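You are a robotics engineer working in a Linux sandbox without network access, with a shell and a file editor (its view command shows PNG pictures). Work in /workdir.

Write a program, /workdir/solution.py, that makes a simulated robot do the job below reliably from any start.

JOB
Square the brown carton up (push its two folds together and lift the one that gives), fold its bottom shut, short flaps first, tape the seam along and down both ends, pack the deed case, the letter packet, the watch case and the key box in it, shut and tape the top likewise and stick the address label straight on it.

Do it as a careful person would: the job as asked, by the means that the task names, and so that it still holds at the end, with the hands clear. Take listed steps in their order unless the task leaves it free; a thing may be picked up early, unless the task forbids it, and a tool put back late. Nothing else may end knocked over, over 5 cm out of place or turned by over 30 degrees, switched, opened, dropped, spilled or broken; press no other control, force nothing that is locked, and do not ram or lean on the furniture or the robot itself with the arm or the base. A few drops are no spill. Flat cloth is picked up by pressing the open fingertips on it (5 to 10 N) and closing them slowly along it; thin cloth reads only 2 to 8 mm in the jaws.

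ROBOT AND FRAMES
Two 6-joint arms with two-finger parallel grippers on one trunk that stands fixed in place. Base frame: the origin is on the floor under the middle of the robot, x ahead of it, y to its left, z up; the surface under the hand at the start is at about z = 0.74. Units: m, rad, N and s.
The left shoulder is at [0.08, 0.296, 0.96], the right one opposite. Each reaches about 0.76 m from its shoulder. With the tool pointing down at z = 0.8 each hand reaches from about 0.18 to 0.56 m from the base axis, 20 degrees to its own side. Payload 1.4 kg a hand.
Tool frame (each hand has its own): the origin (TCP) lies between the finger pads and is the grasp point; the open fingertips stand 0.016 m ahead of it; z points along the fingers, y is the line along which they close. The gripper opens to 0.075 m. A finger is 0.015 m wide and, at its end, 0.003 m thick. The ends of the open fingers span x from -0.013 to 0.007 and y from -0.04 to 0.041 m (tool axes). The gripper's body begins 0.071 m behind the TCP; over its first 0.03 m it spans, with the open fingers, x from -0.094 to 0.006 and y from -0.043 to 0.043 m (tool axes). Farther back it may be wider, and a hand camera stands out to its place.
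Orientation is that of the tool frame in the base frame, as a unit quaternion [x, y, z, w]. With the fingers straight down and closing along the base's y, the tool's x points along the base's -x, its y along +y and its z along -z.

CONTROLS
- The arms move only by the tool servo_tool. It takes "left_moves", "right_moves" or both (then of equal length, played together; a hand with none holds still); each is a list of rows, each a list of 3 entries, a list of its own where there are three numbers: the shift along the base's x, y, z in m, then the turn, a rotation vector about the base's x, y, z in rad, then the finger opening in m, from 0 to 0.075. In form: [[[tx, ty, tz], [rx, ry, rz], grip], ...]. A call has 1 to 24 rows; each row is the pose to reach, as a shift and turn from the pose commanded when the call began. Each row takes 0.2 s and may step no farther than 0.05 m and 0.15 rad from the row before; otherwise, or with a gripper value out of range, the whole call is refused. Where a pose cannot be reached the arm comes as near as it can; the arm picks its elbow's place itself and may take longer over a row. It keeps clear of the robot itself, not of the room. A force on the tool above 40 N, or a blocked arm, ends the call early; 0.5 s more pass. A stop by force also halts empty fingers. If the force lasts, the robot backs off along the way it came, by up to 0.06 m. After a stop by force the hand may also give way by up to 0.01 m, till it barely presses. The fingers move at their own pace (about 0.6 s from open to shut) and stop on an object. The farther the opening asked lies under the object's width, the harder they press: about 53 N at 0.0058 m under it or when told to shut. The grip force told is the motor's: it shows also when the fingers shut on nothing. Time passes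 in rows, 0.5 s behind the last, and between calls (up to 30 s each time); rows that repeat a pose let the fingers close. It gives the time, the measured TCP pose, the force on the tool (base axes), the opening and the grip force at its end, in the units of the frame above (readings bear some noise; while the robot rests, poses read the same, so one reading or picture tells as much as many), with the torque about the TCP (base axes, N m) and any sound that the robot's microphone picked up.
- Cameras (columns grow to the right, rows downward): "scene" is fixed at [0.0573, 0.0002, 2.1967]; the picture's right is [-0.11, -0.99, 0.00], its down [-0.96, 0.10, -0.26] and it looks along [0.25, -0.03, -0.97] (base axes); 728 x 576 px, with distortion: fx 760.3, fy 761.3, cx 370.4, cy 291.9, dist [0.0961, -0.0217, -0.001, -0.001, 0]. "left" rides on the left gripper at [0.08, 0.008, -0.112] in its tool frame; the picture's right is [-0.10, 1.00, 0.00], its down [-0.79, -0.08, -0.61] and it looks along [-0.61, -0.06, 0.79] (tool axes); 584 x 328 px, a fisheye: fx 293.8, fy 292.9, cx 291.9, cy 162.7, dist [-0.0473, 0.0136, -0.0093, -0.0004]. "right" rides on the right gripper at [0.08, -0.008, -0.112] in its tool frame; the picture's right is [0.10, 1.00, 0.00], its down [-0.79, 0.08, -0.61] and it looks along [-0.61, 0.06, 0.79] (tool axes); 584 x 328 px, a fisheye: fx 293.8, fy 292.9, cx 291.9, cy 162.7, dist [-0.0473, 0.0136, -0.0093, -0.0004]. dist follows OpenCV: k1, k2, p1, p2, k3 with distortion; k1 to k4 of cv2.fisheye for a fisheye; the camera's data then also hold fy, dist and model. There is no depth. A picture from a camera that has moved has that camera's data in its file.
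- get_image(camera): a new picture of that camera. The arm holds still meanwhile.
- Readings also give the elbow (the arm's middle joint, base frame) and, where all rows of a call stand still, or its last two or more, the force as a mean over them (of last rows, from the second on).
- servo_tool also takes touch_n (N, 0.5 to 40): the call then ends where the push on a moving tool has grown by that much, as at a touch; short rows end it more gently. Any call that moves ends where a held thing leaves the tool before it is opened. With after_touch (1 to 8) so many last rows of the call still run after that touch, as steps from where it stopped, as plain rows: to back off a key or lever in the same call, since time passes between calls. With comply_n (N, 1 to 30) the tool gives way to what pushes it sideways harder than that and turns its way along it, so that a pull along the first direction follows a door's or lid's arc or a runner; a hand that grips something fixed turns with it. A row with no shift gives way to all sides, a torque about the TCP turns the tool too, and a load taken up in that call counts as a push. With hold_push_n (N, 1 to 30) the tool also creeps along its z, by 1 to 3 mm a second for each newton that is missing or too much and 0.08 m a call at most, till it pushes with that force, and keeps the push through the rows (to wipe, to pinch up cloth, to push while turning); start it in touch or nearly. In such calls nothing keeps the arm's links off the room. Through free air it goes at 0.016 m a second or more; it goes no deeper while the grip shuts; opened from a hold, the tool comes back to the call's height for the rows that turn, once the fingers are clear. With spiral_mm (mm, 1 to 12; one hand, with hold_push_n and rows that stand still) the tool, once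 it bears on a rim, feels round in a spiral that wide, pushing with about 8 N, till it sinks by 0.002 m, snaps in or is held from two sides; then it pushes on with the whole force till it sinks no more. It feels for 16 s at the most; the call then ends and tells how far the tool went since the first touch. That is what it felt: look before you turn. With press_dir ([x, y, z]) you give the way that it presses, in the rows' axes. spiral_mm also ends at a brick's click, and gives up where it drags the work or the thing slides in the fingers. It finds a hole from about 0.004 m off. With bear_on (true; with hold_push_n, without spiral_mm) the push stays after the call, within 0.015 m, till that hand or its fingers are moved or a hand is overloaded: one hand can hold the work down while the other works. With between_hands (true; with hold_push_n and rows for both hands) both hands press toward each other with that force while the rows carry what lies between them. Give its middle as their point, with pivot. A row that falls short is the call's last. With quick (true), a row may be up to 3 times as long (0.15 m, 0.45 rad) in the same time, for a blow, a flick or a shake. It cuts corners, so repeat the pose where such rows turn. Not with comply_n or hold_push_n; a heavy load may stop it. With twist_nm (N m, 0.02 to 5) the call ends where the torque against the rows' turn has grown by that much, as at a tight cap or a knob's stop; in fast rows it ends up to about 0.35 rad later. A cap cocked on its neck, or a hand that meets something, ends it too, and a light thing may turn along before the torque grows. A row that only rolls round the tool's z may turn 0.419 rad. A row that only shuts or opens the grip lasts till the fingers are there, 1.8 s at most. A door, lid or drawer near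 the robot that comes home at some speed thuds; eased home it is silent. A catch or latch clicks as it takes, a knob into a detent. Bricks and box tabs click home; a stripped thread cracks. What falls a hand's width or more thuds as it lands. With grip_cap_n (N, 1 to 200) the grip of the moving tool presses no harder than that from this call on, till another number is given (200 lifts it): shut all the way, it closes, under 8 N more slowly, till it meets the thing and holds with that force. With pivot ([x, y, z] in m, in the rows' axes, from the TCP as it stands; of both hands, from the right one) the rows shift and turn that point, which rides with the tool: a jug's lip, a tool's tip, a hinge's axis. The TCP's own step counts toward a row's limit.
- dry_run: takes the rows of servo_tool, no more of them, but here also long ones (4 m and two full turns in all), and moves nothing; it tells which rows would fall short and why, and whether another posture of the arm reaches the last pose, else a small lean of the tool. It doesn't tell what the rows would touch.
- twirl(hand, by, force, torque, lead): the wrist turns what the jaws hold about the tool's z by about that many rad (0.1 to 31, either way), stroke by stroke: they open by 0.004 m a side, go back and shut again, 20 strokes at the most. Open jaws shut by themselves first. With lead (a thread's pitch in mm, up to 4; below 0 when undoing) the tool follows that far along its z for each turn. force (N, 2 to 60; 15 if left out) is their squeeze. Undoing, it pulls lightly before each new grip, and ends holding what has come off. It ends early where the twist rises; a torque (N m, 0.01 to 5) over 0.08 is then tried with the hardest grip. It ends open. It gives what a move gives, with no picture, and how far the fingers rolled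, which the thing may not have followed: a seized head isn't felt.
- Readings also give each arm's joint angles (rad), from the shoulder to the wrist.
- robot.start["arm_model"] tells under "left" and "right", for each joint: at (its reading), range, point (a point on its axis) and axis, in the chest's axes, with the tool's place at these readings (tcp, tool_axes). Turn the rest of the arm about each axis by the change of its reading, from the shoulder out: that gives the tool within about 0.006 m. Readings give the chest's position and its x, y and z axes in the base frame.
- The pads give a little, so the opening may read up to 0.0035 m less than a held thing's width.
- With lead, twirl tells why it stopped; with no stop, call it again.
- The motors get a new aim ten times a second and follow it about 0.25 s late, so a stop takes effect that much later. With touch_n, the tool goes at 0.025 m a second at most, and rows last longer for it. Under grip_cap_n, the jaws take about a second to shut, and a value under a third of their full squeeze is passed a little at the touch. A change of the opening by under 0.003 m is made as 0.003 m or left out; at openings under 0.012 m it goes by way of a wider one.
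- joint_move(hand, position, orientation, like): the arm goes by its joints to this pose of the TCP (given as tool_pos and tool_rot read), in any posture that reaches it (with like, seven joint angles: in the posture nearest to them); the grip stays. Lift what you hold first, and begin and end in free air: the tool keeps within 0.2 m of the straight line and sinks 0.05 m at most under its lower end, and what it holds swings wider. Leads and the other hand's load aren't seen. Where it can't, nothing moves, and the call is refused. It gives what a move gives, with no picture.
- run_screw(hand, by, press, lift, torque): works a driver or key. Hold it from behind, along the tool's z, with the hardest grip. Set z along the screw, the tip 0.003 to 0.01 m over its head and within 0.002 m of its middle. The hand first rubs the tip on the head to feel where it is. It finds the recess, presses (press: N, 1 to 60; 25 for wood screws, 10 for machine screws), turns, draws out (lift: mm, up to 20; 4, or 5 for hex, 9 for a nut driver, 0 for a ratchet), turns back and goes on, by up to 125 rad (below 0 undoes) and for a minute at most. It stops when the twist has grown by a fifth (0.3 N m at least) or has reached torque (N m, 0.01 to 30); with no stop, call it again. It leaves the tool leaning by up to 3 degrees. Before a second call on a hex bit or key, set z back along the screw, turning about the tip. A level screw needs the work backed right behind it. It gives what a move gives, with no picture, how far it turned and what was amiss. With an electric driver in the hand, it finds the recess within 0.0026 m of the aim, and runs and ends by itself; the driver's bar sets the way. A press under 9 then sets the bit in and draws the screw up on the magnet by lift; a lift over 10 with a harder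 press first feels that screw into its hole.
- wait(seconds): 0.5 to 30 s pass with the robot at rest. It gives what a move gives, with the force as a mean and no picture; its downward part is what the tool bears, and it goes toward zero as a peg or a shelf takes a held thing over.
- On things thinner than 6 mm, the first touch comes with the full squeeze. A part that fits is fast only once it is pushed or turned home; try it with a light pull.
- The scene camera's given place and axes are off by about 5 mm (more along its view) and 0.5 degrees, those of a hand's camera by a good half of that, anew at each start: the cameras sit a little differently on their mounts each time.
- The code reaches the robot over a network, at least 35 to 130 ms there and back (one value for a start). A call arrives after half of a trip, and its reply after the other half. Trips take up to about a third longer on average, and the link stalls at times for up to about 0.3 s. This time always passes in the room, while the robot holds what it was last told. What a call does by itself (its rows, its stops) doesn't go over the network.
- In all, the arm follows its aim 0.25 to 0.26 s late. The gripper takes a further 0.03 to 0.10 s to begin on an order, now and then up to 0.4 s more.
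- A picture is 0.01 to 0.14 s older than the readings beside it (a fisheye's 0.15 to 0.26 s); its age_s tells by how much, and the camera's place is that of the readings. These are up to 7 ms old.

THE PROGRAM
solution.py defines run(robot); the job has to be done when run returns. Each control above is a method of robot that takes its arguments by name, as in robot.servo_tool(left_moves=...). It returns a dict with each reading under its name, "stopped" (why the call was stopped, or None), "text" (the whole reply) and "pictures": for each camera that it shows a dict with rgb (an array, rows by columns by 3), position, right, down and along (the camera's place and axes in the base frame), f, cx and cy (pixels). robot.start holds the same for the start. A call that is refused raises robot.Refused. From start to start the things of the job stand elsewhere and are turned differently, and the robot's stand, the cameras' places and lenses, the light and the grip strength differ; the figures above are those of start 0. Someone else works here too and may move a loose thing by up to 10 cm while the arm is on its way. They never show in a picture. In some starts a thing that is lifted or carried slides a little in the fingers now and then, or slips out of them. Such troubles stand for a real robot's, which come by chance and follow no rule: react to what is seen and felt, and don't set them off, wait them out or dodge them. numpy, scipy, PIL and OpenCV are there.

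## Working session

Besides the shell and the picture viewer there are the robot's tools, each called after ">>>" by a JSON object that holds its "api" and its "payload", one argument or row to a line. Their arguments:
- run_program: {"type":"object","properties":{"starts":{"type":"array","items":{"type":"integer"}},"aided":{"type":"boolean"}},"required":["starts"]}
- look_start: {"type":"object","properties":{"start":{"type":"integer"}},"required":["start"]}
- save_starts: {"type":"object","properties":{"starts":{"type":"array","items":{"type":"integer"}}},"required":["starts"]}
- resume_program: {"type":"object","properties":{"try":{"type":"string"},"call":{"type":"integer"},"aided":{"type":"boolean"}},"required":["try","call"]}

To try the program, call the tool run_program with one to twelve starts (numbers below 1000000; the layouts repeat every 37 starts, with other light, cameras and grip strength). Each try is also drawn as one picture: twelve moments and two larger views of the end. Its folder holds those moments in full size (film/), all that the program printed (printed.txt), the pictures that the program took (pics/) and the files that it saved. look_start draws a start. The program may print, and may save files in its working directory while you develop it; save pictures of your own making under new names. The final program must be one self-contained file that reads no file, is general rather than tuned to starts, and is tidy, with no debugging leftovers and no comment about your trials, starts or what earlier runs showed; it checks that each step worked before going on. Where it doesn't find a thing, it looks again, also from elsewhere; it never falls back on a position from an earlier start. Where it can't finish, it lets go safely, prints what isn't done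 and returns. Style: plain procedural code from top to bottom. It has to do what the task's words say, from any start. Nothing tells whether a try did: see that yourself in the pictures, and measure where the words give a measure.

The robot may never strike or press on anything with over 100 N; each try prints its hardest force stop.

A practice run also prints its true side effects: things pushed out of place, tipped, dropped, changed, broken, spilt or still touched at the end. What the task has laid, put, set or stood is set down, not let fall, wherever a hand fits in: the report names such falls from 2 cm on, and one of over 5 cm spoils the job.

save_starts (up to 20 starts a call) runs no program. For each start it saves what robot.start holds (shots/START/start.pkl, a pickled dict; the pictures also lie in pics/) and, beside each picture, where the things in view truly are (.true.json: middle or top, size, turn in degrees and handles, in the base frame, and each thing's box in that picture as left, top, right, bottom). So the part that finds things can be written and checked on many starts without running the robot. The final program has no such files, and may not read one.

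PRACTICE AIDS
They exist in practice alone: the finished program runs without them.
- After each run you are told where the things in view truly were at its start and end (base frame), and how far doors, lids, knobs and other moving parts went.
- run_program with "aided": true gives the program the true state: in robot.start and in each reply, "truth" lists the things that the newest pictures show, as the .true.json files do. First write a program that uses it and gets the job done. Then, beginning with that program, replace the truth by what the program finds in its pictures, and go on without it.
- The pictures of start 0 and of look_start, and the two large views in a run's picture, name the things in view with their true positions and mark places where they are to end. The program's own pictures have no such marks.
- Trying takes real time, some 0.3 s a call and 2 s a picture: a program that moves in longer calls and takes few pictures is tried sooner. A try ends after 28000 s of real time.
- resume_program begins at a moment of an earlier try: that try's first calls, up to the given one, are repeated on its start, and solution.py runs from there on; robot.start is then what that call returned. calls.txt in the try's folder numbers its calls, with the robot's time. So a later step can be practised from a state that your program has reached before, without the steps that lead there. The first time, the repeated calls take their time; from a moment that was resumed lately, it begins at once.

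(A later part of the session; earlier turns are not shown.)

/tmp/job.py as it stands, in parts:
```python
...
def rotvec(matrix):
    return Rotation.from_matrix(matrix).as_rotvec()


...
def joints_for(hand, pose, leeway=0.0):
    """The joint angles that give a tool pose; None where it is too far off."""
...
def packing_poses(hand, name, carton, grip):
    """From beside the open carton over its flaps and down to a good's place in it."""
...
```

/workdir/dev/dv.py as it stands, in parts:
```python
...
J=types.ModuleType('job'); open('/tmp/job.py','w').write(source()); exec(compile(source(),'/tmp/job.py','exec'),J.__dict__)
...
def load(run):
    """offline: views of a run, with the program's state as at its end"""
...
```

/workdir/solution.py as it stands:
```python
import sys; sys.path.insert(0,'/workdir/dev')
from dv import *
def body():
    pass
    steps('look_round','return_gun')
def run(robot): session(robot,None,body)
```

```bash
cd /workdir && cat dev/dv.py
```

```text
"""dev harness: builds the program from src/, adds logging, checkpoints and truth"""
import glob,os,pickle,sys,types,copy
import numpy as np
np.set_printoptions(precision=3,suppress=True,linewidth=170)
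def source(): return ''.join(open(f).read() for f in sorted(glob.glob('/workdir/dev/src/*.py')))
J=types.ModuleType('job'); open('/tmp/job.py','w').write(source()); exec(compile(source(),'/tmp/job.py','exec'),J.__dict__)
J.print=lambda *a:None if a[0].startswith('At ') else print(*a)
STOPLEN=[110]; TR={}; LOG=[]; VIEWS=[]
def fake(): return type(getattr(J.STATE['robot'],'robot',J.STATE['robot'])).__name__=='Fake'
class Spy:
    def __init__(s,r): s.robot=r; s.start=r.start; s.Refused=r.Refused
    def servo_tool(s,**k):
        r=s.robot.servo_tool(**k)
        if r['stopped']: print('   STOP t%.0f'%r['time_s'],r['stopped'][11:].split('(the read')[0].split(';')[0].replace('the force on the tool passed its limit at',''),where()[-36:],*['%s %s F%s<-%s'%(h[0]+'*'*(h+'_moves' in k),((r[h+'_tool_pos']-J.ARM[h]['sent'][0])*1000).round(),r[h+'_force'],J.STATE['reply'][h+'_force']) for h in J.HANDS])
        for l in r['text'].split('\n'):
            if 'heard: rip' in l: continue
            if 'stops so far' not in l and not l.startswith(('time_s','left_','right_','chest','left joints','right joints','stopped')): print('   NOTE t%.0f'%r['time_s'],l[:170])
        return r
    def wait(s,**k): return s.robot.wait(**k)
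    def joint_move(s,**k): return s.robot.joint_move(**k)
    def get_image(s,camera):
        r=s.robot.get_image(camera=camera)
        for t in r.get('truth') or []: TR[t['name']]=t
        s.last=r; return r
_play=J.play
def play(paths,jaws=(),**k):
    worst={}
    for h,P in paths.items():
        o=J.other_hand(h)
        for i,p in enumerate(P):
            op=paths[o][min(i,len(paths[o])-1)] if o in paths else J.ARM[o]['aim']
            names=['table','plate']+[n for n,t in J.THINGS.items() for b in t['boxes']]+['arm','ik']
            g=np.r_[J.gaps(h,p,J.arm_balls(o,op,J.ARM[o]['opening'])),min(J.reach_margin(h,p),.01)]; g[0]+=.006; g[-2]+=.005
            for n,d in zip(names,g):
                if n not in QUIET and d<worst.get((h[0],n),(-.002,))[0]: worst[h[0],n]=(round(float(d),3),i,len(P))
    if worst: print('   WARN',worst,where())
    if not fake() and any(n=='plate' and v[0]<-.012 for (h,n),v in worst.items()): raise RuntimeError('plate or ik')
    _play(paths,jaws,**k); return True
QUIET={'carton'}
J.play=play
_look=J.look
def look(c):
    v=_look(c); v['rgb']=J.STATE['robot'].last['pictures'][c]['rgb']; v['lens']={k:x for k,x in J.STATE['robot'].last['pictures'][c].items() if k!='rgb'}
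    v['truth']=J.STATE['robot'].last.get('truth'); v['arm']=copy.deepcopy(J.ARM); v['t']=J.STATE['reply']['time_s']; VIEWS.append({k:x for k,x in v.items() if k not in('rays','colour')}); return v
J.look=look
def start(robot,name=None):
    spy=Spy(robot)
    if 'left_tool_pos' not in spy.start: spy.start=robot.wait(seconds=.5)
    J.begin(spy)
    if name:
        a,b,c,t=pickle.load(open('/workdir/dev/ck/%s.pkl'%name,'rb')); J.STATE.update(a); [J.ARM[h].update(b[h]) for h in b]; J.THINGS.update(c); TR.update(t)
        if fake(): robot.cmd={h:J.ARM[h]['sent'] for h in J.HANDS}; J.STATE['reply']=robot.out()
def state(): return {k:v for k,v in J.STATE.items() if k not in('robot','reply') and k[0]!='rays'}
def mark(name):
    if fake(): return
    J.pause()
    pickle.dump((state(),J.ARM,J.THINGS,TR),open('/workdir/dev/ck/%s.pkl'%name,'wb'))
    open('/workdir/dev/ck/%s.txt'%name,'w').write('%s %.1f'%(os.getcwd(),J.STATE['reply']['time_s']))
def finish():
    if fake(): return
    pickle.dump(([{k:x for k,x in v.items() if k not in('rays','colour')} for v in VIEWS],LOG,state(),J.ARM,J.THINGS),open('views.pkl','wb'))
def st(h,tag=''):
    if fake(): return
    p,R=J.true_pose(h); a=J.ARM[h]['aim']; r=J.STATE['reply']
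    print(tag,h[0],'t%.0f'%r['time_s'],p,'err',((p-a[0])*1000).round(1),np.degrees(J.rotvec(R@a[1].T)).round(1),'F',r[h+'_force'],'w',r[h+'_gripper_width'])
def carton(tag='',cam='scene'):
    J.look(cam); out=[]
    for t in J.STATE['robot'].last.get('truth') or []:
        n=t['name']
        if n=='brown carton': out.append('C %s yaw %s tilt %s'%(t['centre'],t['yaw'],t['tilt']))
        elif n=='brown carton inside': out.append('I %s'%t['top'])
        elif n.startswith('brown carton') and 'now' in t and abs(t['now'])>=1 and 'back wall' not in n: out.append(''.join(w[:2] for w in n.split()[2:4])+' %.0f'%t['now'])
    print(tag,'' if fake() else ' | '.join(sorted(out)))
def load(run):
    """offline: views of a run, with the program's state as at its end"""
    d=sorted(glob.glob('/workdir/runs/*'),key=os.path.getmtime)[-1] if run=='last' else glob.glob('/workdir/runs/%s*'%run)[0]
    V,L,a,b,c=pickle.load(open(d+'/views.pkl','rb'))
    for k in [k for k in J.STATE if k[0]=='rays']: del J.STATE[k]
    J.STATE.update(a); J.ARM.update(b); J.THINGS.clear(); J.THINGS.update(c)
    for v in V:
        if v['camera']!='scene': J.STATE['reply']={v['camera']+'_joint angles':np.insert(v['joints'],2,0)}
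        v.update(J.view_of(v['camera'],dict(v['lens'],rgb=v['rgb'])))
    return V,L
def pixels(v,P):
    import cam
    c=dict(v['lens']); p,R=J.camera_pose(v); c['position']=p; c['right'],c['down'],c['along']=R.T; c['dist']=np.array(c['dist']); c['rgb']=v['rgb']
    return c if P is None else cam.project(c,P)
def from_truth(s):
    from layouts import truth
    T=dict(TR) if s is None else {**truth(s),**TR}
    for n,(size,_) in J.GOODS.items():
      if n in T: J.note(n,[*T[n]['centre'][:2],np.radians(T[n]['yaw'])],J.standing(size))
    t=T['address label']; a=np.radians(t['yaw']+90); J.note('feeder',[t['centre'][0]+.026*np.cos(a),t['centre'][1]+.026*np.sin(a),a],J.standing(J.FEEDER))
    if 'red tape gun' not in T: return
    t=T['red tape gun']; J.note('gun',[*t['centre'][:2],np.radians(t['yaw'])],J.standing([.11,.11,.06])+[.033,.007,0],J.standing([.13,.022,.045])+[-.088,-.017,0],J.standing([.07,.05,.06])+[.12,-.037,0])
X,Y,Z=np.eye(3); rad=np.radians; deg=np.degrees

def walls(t=''):
    J.look('scene'); r=J.STATE['reply']
    if fake(): return
    new={x['name'][13:]:x for x in J.STATE['robot'].last.get('truth') or [] if x['name'].startswith('brown carton ')}
    a=[180-x['now'] if n=='back wall' else x['now'] for n,x in new.items() if n.endswith('wall') and 'now' in x]
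    print(t,'t%.0f'%r['time_s'],r['left_force'],r['right_force'],'a',a[:1],*['%s%s'%(h[0],new[h+' wall']['centre']) for h in ('left','right','back') if h+' wall' in new][:2],
      *['%s%s %.0f'%(h[0],e[0],new['%s %s flap'%(h,e)]['now']) for e in('bottom','top') for h in('left','right','front','back') if abs(new.get('%s %s flap'%(h,e),{'now':0})['now'])>=1])
    return a[0] if a else None

def true_rim(look=True):
    if look: J.look('scene')
    l,r=(np.array(TR['brown carton %s wall'%h]['centre']) for h in J.HANDS); d=l-r
    yaw=np.arctan2(-d[0],d[1]); c=(l+r)/2+[0,0,.051]-np.array(GAUGE)
    J.note('carton',[c[0],c[1],yaw],J.standing([.17,.26,c[2]-.74+.08]))
    return c,J.yawed(yaw)
GAUGE=[.007,.004,0]

def gun_spot():
    t=TR['red tape gun']; return np.array([t['centre'][0]-GAUGE[0],t['centre'][1]-GAUGE[1],rad(t['yaw'])])
def gun(tag='',cams=('scene',)):
    for c in cams:
        J.look(c)
        if fake(): return
        for t in J.STATE['robot'].last.get('truth') or []:
            if 'tape' in t['name'] or 'gun' in t['name']: print(tag,c,{k:v for k,v in t.items() if k not in('box',)})
def P(*a,**k): assert J.play(*a,**k)
def M(*a,**k): J.move(*a,**k)
R,L='right','left'

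def roller(tag,rim):
    if fake(): return
    p,A=J.true_pose(R); r=(p+A@J.ARM[R]['point']-rim[0])@rim[1]; a=J.ARM[R]['aim']; w=(a[0]+a[1]@J.ARM[R]['point']-rim[0])@rim[1]; rp=J.STATE['reply']
    print(tag,'t%.0f'%rp['time_s'],'roller',(r*1000).round(0),'err',((r-w)*1000).round(1),'rot',deg(J.rotvec(A@a[1].T)).round(1),'F',rp['right_force'],rp['right_ft_torque'])

_loc=J.find_carton
def find_carton(*a,**k):
    if fake(): return np.pi/2
    r=_loc(*a,**k); T={t['name']:t for t in J.STATE['robot'].last.get('truth') or []}; i=T.get('brown carton inside'); f=J.STATE.get('fit')
    print('  carton t%.0f'%J.STATE['reply']['time_s'],r and round(deg(r)),J.THINGS['carton']['spot'],f and '%.2f'%f[0],f and f[1]*1000,'true',i and (i['top'],i['yaw']),
      *['%s%s %.0f'%(h[0],e[0],T['brown carton %s %s flap'%(h,e)]['now']) for e in('bottom','top') for h in('left','right','front','back') if abs(T.get('brown carton %s %s flap'%(h,e),{'now':0})['now'])>=1])
    return r
J.find_carton=find_carton
def pick_gun(g,s=None):
    J.carry_nothing(R); s=J.STATE['gun spot'] if s is None else s; J.ARM[R]['opening']=.06; J.THINGS.pop('gun',None)
    J.travel({R:J.at_gun(s,g,.1)}); M({R:[J.at_gun(s,g)]},.02); J.set_opening([R],0); J.carry_gun(g); M({R:[J.at_gun(s,g,.15)]},.02); J.STATE['gun spot']=s
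def drop_gun(g):
    s=J.STATE['gun spot']; J.travel({R:J.at_gun(s,g,.1)}); M({R:[J.at_gun(s,g,.01)]},.02); M({R:[J.at_gun(s,g,0)]},.004); J.carry_nothing(R); P({R:[J.ARM[R]['aim']]}); J.set_opening([R],.06); M({R:[J.at_gun(s,g,.12)]})
    J.note('gun',s,J.standing([.11,.11,.06])+[.033,.007,0],J.standing([.13,.022,.045])+[-.088,-.017,0],J.standing([.07,.05,.06])+[.12,-.037,0])

def where():
    import traceback
    return ' '.join('%s:%d'%(f.name,f.lineno) for f in traceback.extract_stack() if f.filename.endswith(('job.py','solution.py')) and f.name not in('move','play','persist','<lambda>'))[-60:]

_find=J.find
def find(name,views):
    if fake(): return True
    r=_find(name,views); t={t['name']:t for t in J.STATE['robot'].last.get('truth') or []}.get({'gun':'red tape gun','feeder':'address label'}.get(name,name))
    s=J.THINGS[name]['spot'] if r else None
    print('  find',name,views[0]['camera'],s,'%.2f'%J.STATE['fit'] if r else '','err',r and t and (((s[:2]-t['centre'][:2])*1000).round(),round(deg(J.wrap(s[2]-rad(t['yaw']),np.pi/2)))))
    return r
J.find=find
_op=J.opening_of
def opening_of(h):
    if not fake(): return _op(h)
    f=sys._getframe(1)
    return f.f_locals.get('width',.021 if 'gun' in f.f_code.co_name else 0 if 'label' in f.f_code.co_name else .003) if J.ARM.get(h) and J.ARM[h]['opening']==0 else _op(h)
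J.opening_of=opening_of
def label(tag,cams=('right',)):
    for c in cams:
        J.look(c)
    if not fake(): print(tag,J.STATE['reply']['left_force'],J.STATE['reply']['left_gripper_width'],[{k:v for k,v in t.items() if k not in('box','name','size')} for t in J.STATE['robot'].last.get('truth') or [] if 'address' in t['name']])

STEPS=[('look_round',J.look_round),('make_room',J.make_room),('square_up',lambda:J.persist(J.square_up,tries=6)),('bottom',lambda:J.shut(J.ONE_END_SHUT)),('tape1',lambda:J.tape_seam(J.ONE_END_SHUT)),
 ('turn_over',J.turn_over),('pack',J.pack),('top',J.shut_top),('tape2',lambda:J.tape_seam(J.BOTH_ENDS_SHUT)),('label',J.stick_label),('return_gun',J.return_gun)]
def wrapper(name):
    def deco(f):
        old=getattr(J,name); setattr(J,name,lambda *a,**k:f(old,*a,**k))
    return deco
def now(): return 't%.0f'%J.STATE['reply']['time_s']
@wrapper('look')
def _(old,c): return {'camera':c} if fake() and J.THINGS else old(c)
@wrapper('find_lying_carton')
def _(old,v):
    if fake() and 'rays' not in v:
        if J.STATE.pop('dragged',0): J.note('carton',J.STATE['opening spot'],J.FLAT)
        return .035
    r=old(v); t=TR.get('brown carton')
    if not fake(): print('  lying',now(),r,J.spot_of('carton'),'true',t and (t['centre'],t['yaw']))
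    return r
@wrapper('drag')
def _(old,ways,*a):
    J.STATE['dragged']=len(ways)==2
    old(ways,*a)
@wrapper('share_of')
def _(old,v,colour,*a):
    if fake(): return 1
    r=old(v,colour,*a); print('  share',v['camera'],colour,'%.2f'%r); return r
@wrapper('grip_as_seen')
def _(old):
    if fake(): return J.gun_grip(*J.TAPING_GRIP)
    try: return old()
    finally: print('  grip',J.STATE['fit'])
@wrapper('put_aside')
def _(old,n,*k):
    a=J.spot_of(n) if n in J.THINGS else None; r=old(n,*k); fake() and r or print('  aside',n,a,r and J.spot_of(n)); return r
@wrapper('persist')
def _(old,step,*a,**k):
    def loud(*a):
        try: return step(*a)
        except J.Trouble as e:
            import traceback
            print('  !!',now(),step.__name__,str(e)[:150],' '.join('%s:%d'%(f.name,f.lineno) for f in traceback.extract_tb(e.__traceback__) if f.filename.endswith('job.py') and f.name not in('move','play'))); raise
    return old(loud,*a,**dict(k,tries=1) if fake() else k)
@wrapper('label_in_hand')
def _(old): return fake() or old()
def quiet(fn,thing):
    @wrapper(fn)
    def _(old,*a):
        n=thing(*a); QUIET.add(n)
        try: return old(*a)
        finally: QUIET.discard(n)
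quiet('take_good',lambda h,n,g:n); quiet('take_gun',lambda g:'gun'); quiet('take_label',lambda g:'feeder')

TRACE=[]
@wrapper('play')
def _(old,paths,*a,**k):
    try: return old(paths,*a,**k)
    finally:
        if TRACE and not fake():
            w=where().split()[-2:]
            for c in TRACE[1:]: J.look(c)
            walls('   > '+' '.join(w)+' '+' '.join('%s%s w%.3f'%(h[0],((J.true_pose(h)[0]-J.ARM[h]['aim'][0])*1000).round().astype(int),_op(h)) for h in paths))
def session(robot,ck,body):
    """runs body with the log in a file; prints the troubles only"""
    import contextlib,io,traceback
    start(robot,ck); tag=os.path.basename(os.getcwd()).replace('start',''); J.STATE['tag']=tag; buf=open('log.txt','w',buffering=1) if not fake() else sys.stdout
    with contextlib.redirect_stdout(buf):
        try: body(); print('# END',now())
        except Exception as e: print('FAILED',now(),repr(e)[:200],' '.join('%s:%d'%(f.name,f.lineno) for f in traceback.extract_tb(e.__traceback__)[1:] if f.name not in('_','loud','persist','<lambda>'))); carton('end')
        finally: finish()
    if fake(): return
    buf.close(); print(''.join([l[:160].rstrip()+'\n' for l in open('log.txt') if l.startswith(('  !!','FAILED','# END'))][-6:]))
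def steps(first,last):
    names=[n for n,_ in STEPS]
    for name,step in STEPS[names.index(first):names.index(last)+1]:
        print('#',name,now()); step(); mark('%s_%s'%(J.STATE['tag'],name))
@wrapper('feel_table')
def _(old,poses):
    if fake(): return
    QUIET.add('table'); t=TRACE[:]; TRACE.clear(); old(poses); TRACE.extend(t); QUIET.discard('table'); print('  felt',*['%s %.1f'%(h[0],J.ARM[h]['felt']*1000) for h in poses])
@wrapper('mount_by_fingers')
def _(old,v):
    r=old(v); print('  mount',(r*1000).round(1)); return r
@wrapper('push_flap')
def _(old,h,*a):
    r=old(h,*a); fake() or print("  flap",h,"%.1f N"%r); return r
@wrapper('lag_of')
def _(old,*a): return 0 if fake() else old(*a)
@wrapper('roll')
def _(old,top,places,**k):
    try: return old(top,places,**k)
    finally:
      if fake(): J.STATE['tape heard']=True
      else:
        t={x['name']:x for x in J.STATE['reply'].get('truth') or []}; off=''
        if ROLLER_TRUTH:
            J.STATE['robot'].get_image('scene'); J.STATE['robot'].get_image(R); g=TR['red tape gun']; c,hd=np.array(g['centre']),np.array(g['handles'][0]); i=TR['brown carton']; a=rad(i['yaw']); a=J.wrap(a,np.pi/2)
            d=(c+(c-hd)*.142/.093-i['centre']); d[1]=places[-1][0]; d=d@J.yawed(a)@X; off=round((d-np.sign(d)*.0815)*1000+3.5)
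        print('  roll',places[-1][:2],'err',*['%.0f'%(-1000*J.lag_of(R,w)) for w in np.eye(3)],'true x',off,J.STATE['reply']['right_force'],J.STATE['tape heard'])
ROLLER_TRUTH=[]
@wrapper('take_good')
def _(old,h,n,g):
    print('  take',n,h[0],J.spot_of(n),np.array(g),'room %.3f'%J.picking_room(n,J.spot_of(n),h,g),'' if J.lies_flat(n) else J.size_of(n)) if not fake() or J.picking_room(n,J.spot_of(n),h,g)<.008 else 0
    return old(h,n,g)
@wrapper('dragging')
def _(old,h,a,b,p,*k): J.STATE['stroke']=(b-a,k); return old(h,a,b,p,*k)
@wrapper('draw_near')
def _(old,n,*k):
    a=J.spot_of(n); QUIET.add(n); r=old(n,*k); QUIET.discard(n); print('  draw',n,a,r and J.STATE['stroke'])
    if r and fake(): J.note(n,a+J.STATE['stroke'][0],J.THINGS[n]['body'])
    return r
@wrapper('label_choice')
def _(old):
    r=old(); t,l=J.label_poses(*r); c=J.box_round(J.tube(J.BOTH_ENDS_SHUT),r[1])
    print('  label',r[0],r[1]-J.STATE['work spot'],'%.3f %.3f'%(min(J.box_gap(*J.arm_balls(L,p,.03),c) for p in t),J.room(L,t+l,.03,['feeder','carton']))); return r
@wrapper('route')
def _(old,h,goal,*a):
    r=old(h,goal,*a); b=J.ARM[h]['held balls']
    if r and len(b) and fake():
        c=np.array([p[0]+p[1]@b[:,:3].mean(0) for p in [J.ARM[h]['aim']]+r]); rr=np.hypot(c[:,0]-.06,c[:,1]-.3*J.SIDE[h]); w=J.within_table(c); e=[0,-1]
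        print('  way',J.ARM[h]['good'][0][:3] if J.ARM[h]['good'] else 'gun',len(r),'len %.2f up %.2f r %.2f %.2f in %.2f %.2f'%(np.linalg.norm(np.diff(c,axis=0),axis=1).sum(),c[:,2].max()-c[e,2].max(),rr.max(),rr[e].max(),w.min(),w[e].min()))
    return r
@wrapper('gripped_as_meant')
def _(f,*a):
    if fake(): return True
    r=f(*a); print('   ends',J.STATE['fit'],r); return r
```

```bash
cd /workdir && cat > /tmp/t1.py <<'E'
import sys; sys.path.insert(0,'/workdir/dev')
from dv import *
V,LG=load('159_start167')
for v in V:
    if 620<v['t']<666: print(v['camera'],v['t'],v['arm']['left']['aim'][0],J.joints_for('left',v['arm']['left']['aim']), v['arm']['left']['sent'][0], J.rotvec(v['arm']['left']['aim'][1]))
c=np.array([.395,.003,-.014])
for g in [(np.pi,.2,.021,.2,.2),(0,.2,.021,0,0)]:
    for p in J.packing_poses('left','key box',c,g): print(p[0],J.joints_for('left',p),p[1][:,2])
E
python3 /tmp/t1.py; grep -n " 6[2-6][0-9]\.[0-9] s" runs/159_start167/calls.txt; ls runs/159_start167/film; cat runs/159_start167/*.txt | grep -i -A12 "side eff" | cut -c1-300
```

```text
scene 629.1 [ 0.391 -0.019  0.978] [ 0.865  0.536  1.177  1.08   1.658 -0.766] [ 0.395 -0.019  0.974] [2.014 1.927 0.097]
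scene 629.1 [ 0.391 -0.019  0.978] [ 0.865  0.536  1.177  1.08   1.658 -0.766] [ 0.395 -0.019  0.974] [2.014 1.927 0.097]
left 636.3 [0.401 0.38  0.862] [-0.227  0.226  2.051  0.722  1.326 -1.835] [0.407 0.377 0.861] [ 2.076  1.967 -0.007]
left 643.4 [0.415 0.336 0.766] [-0.08   0.473  2.178  0.31   1.354 -1.66 ] [0.42  0.332 0.764] [ 2.051  1.993 -0.002]
scene 646.2 [0.399 0.262 0.864] [ 0.14   0.342  1.872  0.902  1.372 -1.442] [0.404 0.26  0.863] [ 2.132  2.102 -0.214]
scene 659.2 [ 0.391 -0.019  0.972] [ 0.865  0.534  1.204  1.055  1.658 -0.766] [ 0.395 -0.019  0.968] [2.015 1.927 0.097]
scene 664.3 [0.144 0.515 1.013] [-1.2  -0.25  1.9   1.2   1.57  0.  ] [0.158 0.511 1.014] [-1.632  2.386  0.239]
[0.399 0.262 0.864] [ 0.141  0.34   1.875  0.901  1.372 -1.441] [-0.003 -0.199 -0.98 ]
[0.394 0.222 0.972] [ 0.299 -0.002  1.885  0.916  1.461 -1.297] [ 0.287 -0.203 -0.936]
[ 0.39  -0.019  0.972] [ 0.866  0.533  1.206  1.054  1.658 -0.765] [ 0.287 -0.203 -0.936]
[ 0.405 -0.019  0.895] [ 0.787  0.736  1.143  1.052  1.497 -0.8  ] [ 0.095 -0.2   -0.975]
[ 0.429 -0.016  0.849] [ 0.753  0.821  1.182  0.917  1.503 -0.837] [ 0.115 -0.2   -0.973]
[ 0.429 -0.013  0.812] [ 0.748  0.854  1.273  0.792  1.502 -0.841] [ 0.115 -0.2   -0.973]
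[0.399 0.262 0.864] [ 0.141  0.34   1.875  0.901  1.372 -1.441] [-0.003 -0.199 -0.98 ]
[0.394 0.222 0.972] [ 0.299 -0.002  1.885  0.916  1.461 -1.297] [ 0.287 -0.203 -0.936]
[ 0.39  -0.019  0.972] [ 0.866  0.533  1.206  1.054  1.658 -0.765] [ 0.287 -0.203 -0.936]
[ 0.405 -0.019  0.895] [ 0.787  0.736  1.143  1.052  1.497 -0.8  ] [ 0.095 -0.2   -0.975]
[ 0.429 -0.016  0.849] [ 0.753  0.821  1.182  0.917  1.503 -0.837] [ 0.115 -0.2   -0.973]
[ 0.429 -0.013  0.812] [ 0.748  0.854  1.273  0.792  1.502 -0.841] [ 0.115 -0.2   -0.973]
379:379 620.0 s servo_tool
380:380 623.0 s servo_tool
381:381 624.5 s servo_tool
382:382 625.5 s servo_tool
383:383 629.1 s servo_tool
384:384 629.1 s get_image
385:385 629.4 s get_image
386:386 630.2 s servo_tool
387:387 631.2 s servo_tool
388:388 635.2 s servo_tool
389:389 636.3 s wait
390:390 636.3 s get_image
391:391 637.6 s servo_tool
392:392 639.0 s servo_tool
393:393 641.3 s servo_tool
394:394 643.4 s wait
395:395 643.4 s get_image
396:396 644.6 s servo_tool
397:397 646.2 s servo_tool
398:398 646.3 s get_image
399:399 649.5 s servo_tool
400:400 652.2 s servo_tool
401:401 653.8 s servo_tool
402:402 654.8 s servo_tool
403:403 658.1 s servo_tool
404:404 659.2 s wait
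405:405 659.2 s get_image
406:406 664.3 s servo_tool
407:407 664.3 s get_image
408:408 665.4 s servo_tool
00_0s.png
01_122s.png
02_314s.png
03_368s.png
04_462s.png
05_498s.png
06_523s.png
07_593s.png
08_664s.png
09_683s.png
10_706s.png
11_711s.png
```

```bash
cd /workdir && python3 - <<'E'
import cv2,glob
import numpy as np
P='runs/159_start167/pics/'
a=[cv2.imread(glob.glob(P+n+'*.png')[0]) for n in('428_scene','435_scene','437_scene')]
a=[cv2.resize(x[150:350,180:620],None,fx=2.0,fy=2.0,interpolation=cv2.INTER_CUBIC) for x in a]
b=cv2.imread(glob.glob(P+'425_left*.png')[0]); b=cv2.resize(b,(880,494))[:400]
cv2.imwrite('v/a.png',np.vstack([np.hstack(a[:2]),np.hstack([a[2],b])]))
E
cat runs/159_start167/printed.txt | cut -c1-300; ls runs/159_start167; sed -n 1,60p dev/src/d_things.py
```

```text
  !! t491 pack_one the deed case is gone pack_one:1980 put_aside:1961 take_good:1837 expect:959
  !! t673 <lambda> a flap is not between the fingers <lambda>:1433 bring_square:1407 take_short_flaps:1402 pinch:1393
  !! t686 <lambda> a flap is not between the fingers <lambda>:1433 bring_square:1407 take_short_flaps:1402 pinch:1393
  !! t698 <lambda> a flap is not between the fingers <lambda>:1433 bring_square:1407 take_short_flaps:1402 pinch:1393
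  !! t711 <lambda> a flap is not between the fingers <lambda>:1433 bring_square:1407 take_short_flaps:1402 pinch:1393
FAILED t711 Trouble('a flap is not between the fingers') body:5 steps:243 shut_top:1433 bring_square:1407 take_short_flaps:1402 pinch:1393

calls.txt
film
film.png
log.txt
pics
printed.txt
solution.py
views.pkl


# ---------------------------------------------------------------- the things on the table

def both_ends(points):
    return np.array([(s * x, y, z) for s in (-1, 1) for x, y, z in points])


def lying(angle):
    """The corners of the carton that lies on its front wall, its end walls risen by an angle.
    x runs along the tube from that wall's middle, y toward the left fold."""
    over, up, card = 0.16 * np.cos(angle), 0.16 * np.sin(angle), 0.004 * np.sin(angle)
    return both_ends([(0.13, 0.118 + card, 0.0003), (0.13, 0.118 + card, 0.0069), (0.13, 0.12 + card - over, 0.0071 + up),
                      (0.13, -0.117 - card - over, 0.0071 + up), (0.13, -0.117 - card - over, 0.0005 + up),
                      (0.13, -0.12 - card, 0.0003)])


# The flat carton's flaps differ in length, so each side also has a finer shape of its own.
FLAT = lying(0.035)
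FLAT_LEFT = both_ends([(0.1306, 0.1184, 0.0003), (0.1306, 0.1184, 0.0033), (0.1264, 0.1184, 0.0069),
                       (0.1306, -0.3, 0.0003), (0.1306, -0.3, 0.0033), (0.1264, -0.3, 0.0222)])
FLAT_RIGHT = both_ends([(0.1306, -0.2772, 0.0127), (0.1306, -0.2772, 0.0095), (0.1264, -0.2772, 0.0061),
                        (0.1306, 0.2, 0.0127), (0.1306, 0.2, 0.0095), (0.1264, 0.2, -0.0114)])
GOODS = {"deed case": ((0.16, 0.036, 0.036), "wine"), "letter packet": ((0.112, 0.054, 0.024), "pink"),
         "watch case": ((0.075, 0.052, 0.032), "blue"), "key box": ((0.07, 0.045, 0.026), "green")}
FEEDER = np.array([0.12, 0.118, 0.075])


def standing(size):
    return box_corners(np.array(size) / 2) + [0, 0, size[2] / 2]


LABEL = np.array([0.114, 0.076])
ROLL = np.array([(0.033 + 0.055 * np.cos(a), 0.007 + 0.055 * np.sin(a), z) for a in np.arange(20) * np.pi / 10 for z in (0.008, 0.057)])
HANDLE = standing([0.128, 0.022, 0.03]) + [-0.088, -0.017, 0.014]
# How the tape gun can rest: its roll about the handle, the rise of its nose, and the height of the handle's root.
LIES = {"flat": (0, 0, 0.029), "upturned": (np.pi, 0.08, 0.022),
        "on its back": (-np.pi / 2, 0.3, 0.054), "on its belly": (np.pi / 2, 0.11, 0.023)}


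def box_round(body, spot):
    return placed((body.max(0) + body.min(0)) / 2, spot), yawed(spot[2]), np.ptp(body, axis=0) / 2


def note(name, spot, *bodies):
    """Remembers where a thing stands, and the boxes round its bodies that the arms keep off."""
    THINGS[name] = {"spot": np.array(spot, float), "body": bodies[0], "boxes": [box_round(body, spot) for body in bodies]}


def spot_of(name):
    return THINGS[name]["spot"].copy()


def rectangle_round(points):
    """Middle, direction of the long side, length and width of the least rectangle round points."""
    (x, y), (a, b), degrees = cv2.minAreaRect((points[:, :2] * 1000).astype(np.float32))
    return np.array([x / 1000, y / 1000, wrap(np.radians(degrees + (a < b) * 90), np.pi)]), max(a, b) / 1000, min(a, b) / 1000


def flat_outline(view):
```

View /workdir/v/a.png

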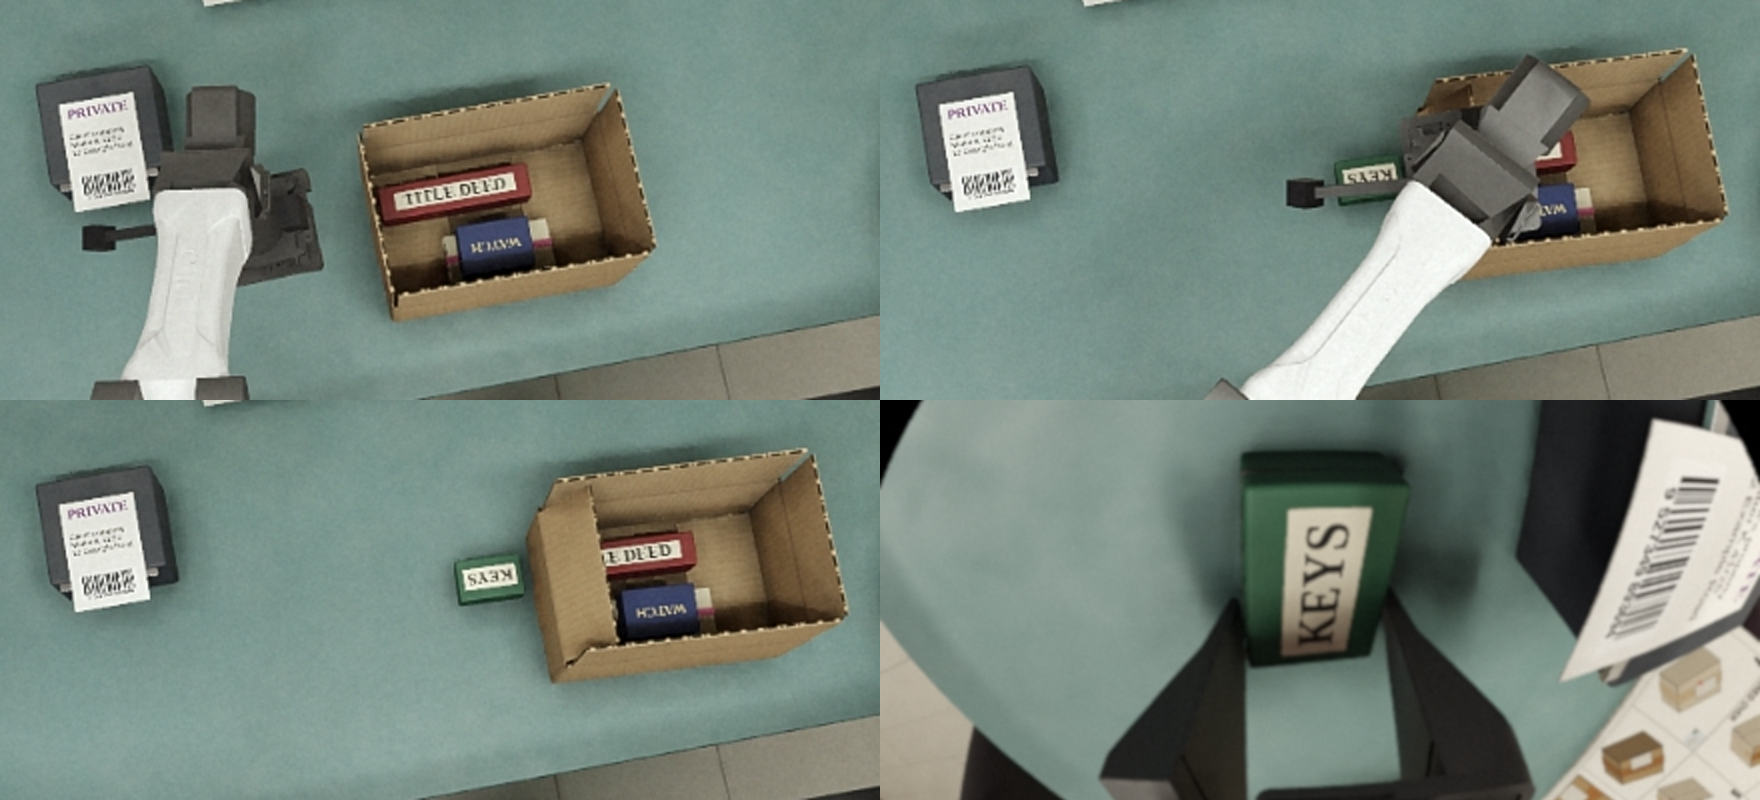

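```bash
cd /workdir && cat dev/src/f_flaps.py; grep -n "STOP\|NOTE" runs/159_start167/log.txt | cut -c1-200
```

```text
# ---------------------------------------------------------------- folding the flaps
# A rim is (middle, axes) of the carton's upper opening: x across it, away from the robot, y along it, z up.
# A flap is named by the direction in which its wall faces.

CARD = 0.0032


def on_flap(hand, rim, side, fold=0.0, lean=0.0, tilt=0.3, opening=CARD, force=0.0, reach=0.05, aside=0.015):
    """The outer finger's tip on the outer face of a flap that is folded in by an angle. The tool leans
    outward across the hinge, and is tilted along it toward its camera's side."""
    camera = -X if side[1] else SIDE[hand] * Y
    along, face = Z * np.cos(fold) - side * np.sin(fold), side * np.cos(fold) + Z * np.sin(fold)
    point = side * [0.08, 0.12, 0] - 0.004 * abs(side[1]) * Z + aside * camera + reach * along + CARD * face
    leaning = rot(lean * np.cross(Z, side))
    axes = leaning @ axes_from(-Z * np.cos(tilt) - camera * np.sin(tilt), camera)
    return tip_pose(rim[0] + rim[1] @ (point - leaning @ side * opening / 2), rim[1] @ axes, rim[1] @ face * -force)


def astride_short_flaps(rim, angle, **options):
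    """Both hands astride the short flaps, when the end walls stand at an angle to the long walls."""
    axes = rim[1] @ yawed(angle - np.pi / 2)
    return {hand: on_flap(hand, (rim[0] + 0.12 * s * (rim[1] - axes)[:, 1], axes), s * Y, **options)
            for hand, s in SIDE.items()}


def on_far_flap(rim, fold, aside=0.093, tilt=1.3):
    """The right jaws round the far long flap, from its end."""
    return on_flap("right", rim, X, fold, -fold, tilt, aside=aside)


def against_near_flap(rim, fold, opening, force=0.0, gap=0.0):
    """The side of the left hand's farther fingertip on the near long flap."""
    pose = on_flap("left", rim, -X, fold, 0.1 + 0.13 * fold, 1.0, -opening, force, 0.062, 0.02)
    return shifted(pose, 0.004 * Z - rim[1] @ X * (gap + 0.005 * np.cos(fold)), pose[2])


def astride_seam(rim, push, above=0.0, back=0.0):
    """The left fingertips on the shut flaps, one on either side of the seam."""
    return tip_pose(rim[0] + rim[1] @ [0, 0.075 + back, above + 0.002], rim[1] @ axes_from(rot(-0.6 * X) @ -Z, Y), rim[1] @ push)


def braced(hand, poses):
    """One hand's poses, while the other hand stays and pushes back as hard."""
    other = other_hand(hand)
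    stay = shifted(ARM[other]["aim"], 0, *ARM[other]["aim"][2:])
    return {hand: poses, other: [shifted(stay, 0, stay[2] * Z - pose[2] * [1, 1, 0]) for pose in poses]}


def lag_of(hand, way=None):
    """How far the point that bears on the work stays behind its aim, in a direction or else in that of its push."""
    aim, true = ARM[hand]["aim"], true_pose(hand)
    return (aim[0] - true[0] + (aim[1] - true[1]) @ ARM[hand]["point"]) @ unit(aim[2] if way is None else way)


def push_flap(hand, pose_at, stages, force):
    """Pushes a flap through stages (fold, opening), harder where the finger lags. Tells the force that it took."""
    for start, end in zip(stages, stages[1:]):
        steps = np.linspace(start, end, 2 + int(10 * (end[0] - start[0])))[1:]
        play(braced(hand, [pose_at(*step, force) for step in steps]), {hand: end[1]})
        while end != stages[-1] and lag_of(hand) > 0.004:
            force += 0.5 + 150 * lag_of(hand)
            if force > 20:
                raise Trouble("a flap does not fold")
            play(braced(hand, [pose_at(*end, force)]))
    return force


def fold_short_flap(hand, rim, end, aside):
    """Bends the flap in between the jaws, opens them and pushes it on with the outer finger."""
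    def pose_at(fold, opening, force):
        return on_flap(hand, rim, SIDE[hand] * Y, fold, np.interp(fold, [0.3, 0.75, 1.57, 2, 3.1], [-0.3, 0, 0.2, 0, -0.25]),
                       np.interp(fold, [0.3, 1.1], [0.3, 0.1]), opening, force + np.interp(fold, [2.5, 3.1], [0, 2]),
                       np.interp(fold, [0.3, 0.6, 1.3, 2.4], [0.05, 0.064, 0.064, 0.042]), aside)

    move({hand: [on_flap(hand, rim, SIDE[hand] * Y, fold, -fold, aside=aside) for fold in np.linspace(0, 0.3, 4)]}, 0.015)
    push_flap(hand, pose_at, [(0.3, 0.014), (0.6, 0.03), (0.9, 0.04), (end, 0.04)], 4.5)


def fold_short_flaps(rim):
    """The right flap is creased far enough to stay down; the left one is held till the far long flap traps it."""
    move({"left": [on_flap("left", rim, Y, -fold, fold) for fold in (0.1, 0.2)]}, 0.015)
    fold_short_flap("right", rim, 3.15, 0.015)
    pause(2)
    play(braced("right", [on_flap("right", rim, -Y, fold, 0.3 - 0.17 * fold, 0.1, 0.04, 0, 0.045) for fold in np.linspace(3, 0.5, 10)]))
    move({"right": [on_flap("right", rim, -Y, 0, 0.3, 0.3, 0.04, reach=0.1),
                    shifted(on_flap("right", rim, -Y, 0, 0.5, 0.3, 0.04, reach=0.08), -0.08 * Y)],
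          "left": [on_flap("left", rim, Y)]})
    set_opening(["right"], OPEN)
    travel({"right": on_far_flap(rim, 0, 0.145, 1.15)})
    move({"right": [on_far_flap(rim, 0)]}, 0.012)
    pinch(["right"])
    set_opening(["left"], 0.014)
    fold_short_flap("left", rim, 1.65, 0.045)
    play({"right": [on_far_flap(rim, fold) for fold in np.linspace(0, 0.75, 9)]})
    move({"left": [on_flap("left", rim, Y, 1.2, 0.3, 0.1, 0.04, 0, 0.065, 0.045),
                   shifted(on_flap("left", rim, Y, 0, 0.5, 0.2, 0.04, reach=0.07, aside=0.04), 0.08 * Y)]})


def fold_long_flaps(rim):
    """Folds the near flap against the hold on the far one, then that one too. The left hand ends holding both down."""
    folds = [fold for fold in np.arange(0.85, 1.36, 0.05) if reach_margin("right", on_far_flap(rim, fold)) > 0.02] or [0.75]
    play({"right": [on_far_flap(rim, fold) for fold in np.linspace(0.75, folds[-1], 6)]})
    set_opening(["left"], 0)
    travel({"left": against_near_flap(rim, 0, 0, gap=0.04)})
    move({"left": [against_near_flap(rim, 0, 0)]}, 0.01)
    ARM["right"]["point"] = TIP + 0.1 * Z
    force = push_flap("left", partial(against_near_flap, rim), [(0, 0), (0.3, 0.013), (0.55, 0.025)], 6)
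    play({"right": [shifted(on_far_flap(rim, fold), 0, ARM["right"]["aim"][2]) for fold in np.linspace(folds[-1], 0.7, 6)]})
    force = push_flap("left", partial(against_near_flap, rim), [(0.55, 0.025), (0.9, 0.04), (1.57, OPEN)], force)
    carry_nothing("right")
    pushing = [shifted(pose, 0.004 * Z, pose[2]) for t in np.linspace(0, 1, 12)
               for pose in [on_flap("right", rim, X, 0.5 + 1.07 * t, 0, 1.0, 0.05, force * t, 0.06, 0.05)]]
    move({"right": [on_far_flap(rim, 0.55), pushing[0]]}, 0.01, jaws={"right": 0.05})
    play(braced("right", pushing))
    STATE["holding push"] = -(2 * force + 2) * Z
    move({"left": [shifted(against_near_flap(rim, 1.57, OPEN), up * Z) for up in (0, 0.02)],
          "right": [shifted(pushing[-1], 0, -1.7 * force * Z)]}, 0.01)
    move({"left": [astride_seam(rim, 0 * Z, 0.025)]}, 0.015, jaws={"left": 0.05})
    move({"left": [astride_seam(rim, 0 * Z), astride_seam(rim, -force * Z)]}, 0.01)
    move({"right": [shifted(pushing[-1], by) for by in (0.01 * Z, 0.05 * Z - 0.08 * Y)],
          "left": [astride_seam(rim, STATE["holding push"])]}, 0.01)


def pinch(hands):
    set_opening(hands, 0)
    if not all(0.0012 < opening_of(hand) < 0.008 for hand in hands):
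        raise Trouble("a flap is not between the fingers")


def take_short_flaps(height, angle):
    rim = top_of(height)
    set_opening(HANDS, 0.05)
    travel(astride_short_flaps(rim, angle, reach=0.1, tilt=0.5))
    expect_carton()
    move(together([astride_short_flaps(rim, angle)]), 0.015)
    pinch(HANDS)


def bring_square(height, angle):
    """Takes the carton by its short flaps to the work spot, and its walls a little past square and back."""
    take_short_flaps(height, angle)
    start, end = spot_of("carton"), STATE["work spot"]
    stages = [*np.linspace([*start[:2], wrap(start[2], np.pi), angle], [*end, 1.57 + 0.25 * (1.57 - angle)], 6),
              [*end, 1.57 + 0.08 * (1.57 - angle)]]
    move(together([astride_short_flaps((placed(height * Z, stage), yawed(stage[2])), stage[3]) for stage in stages]), 0.01, 0.06)
    note("carton", end, tube(height + 0.08))


def square_up():
    """Opens the carton and stands it up, unless it is seen to stand already, and brings its walls square."""
    park()
    if THINGS["carton"]["body"][:, 2].max() < 0.2 or not find_carton(open_tube, angles=(0.6, 1.0, 1.4)):
        slide_flat(STATE["opening spot"])
        raise_walls()
        stand_up()
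    bring_square(0.182, locate_carton(open_tube, (0.6, 1.0, 1.4)))


def shut(height):
    """Folds the flaps of the carton that is held by the short ones, and keeps the left hand on them."""
    rim = top_of(height - CARD / 2)
    fold_short_flaps(rim)
    fold_long_flaps(rim)


def shut_top():
    persist(lambda: bring_square(BOTH_ENDS_SHUT - CARD / 2, locate_carton(tube(ONE_END_SHUT))))
    shut(BOTH_ENDS_SHUT)
50:   NOTE t295 heard: snap
75:   NOTE t425 heard: snap
```

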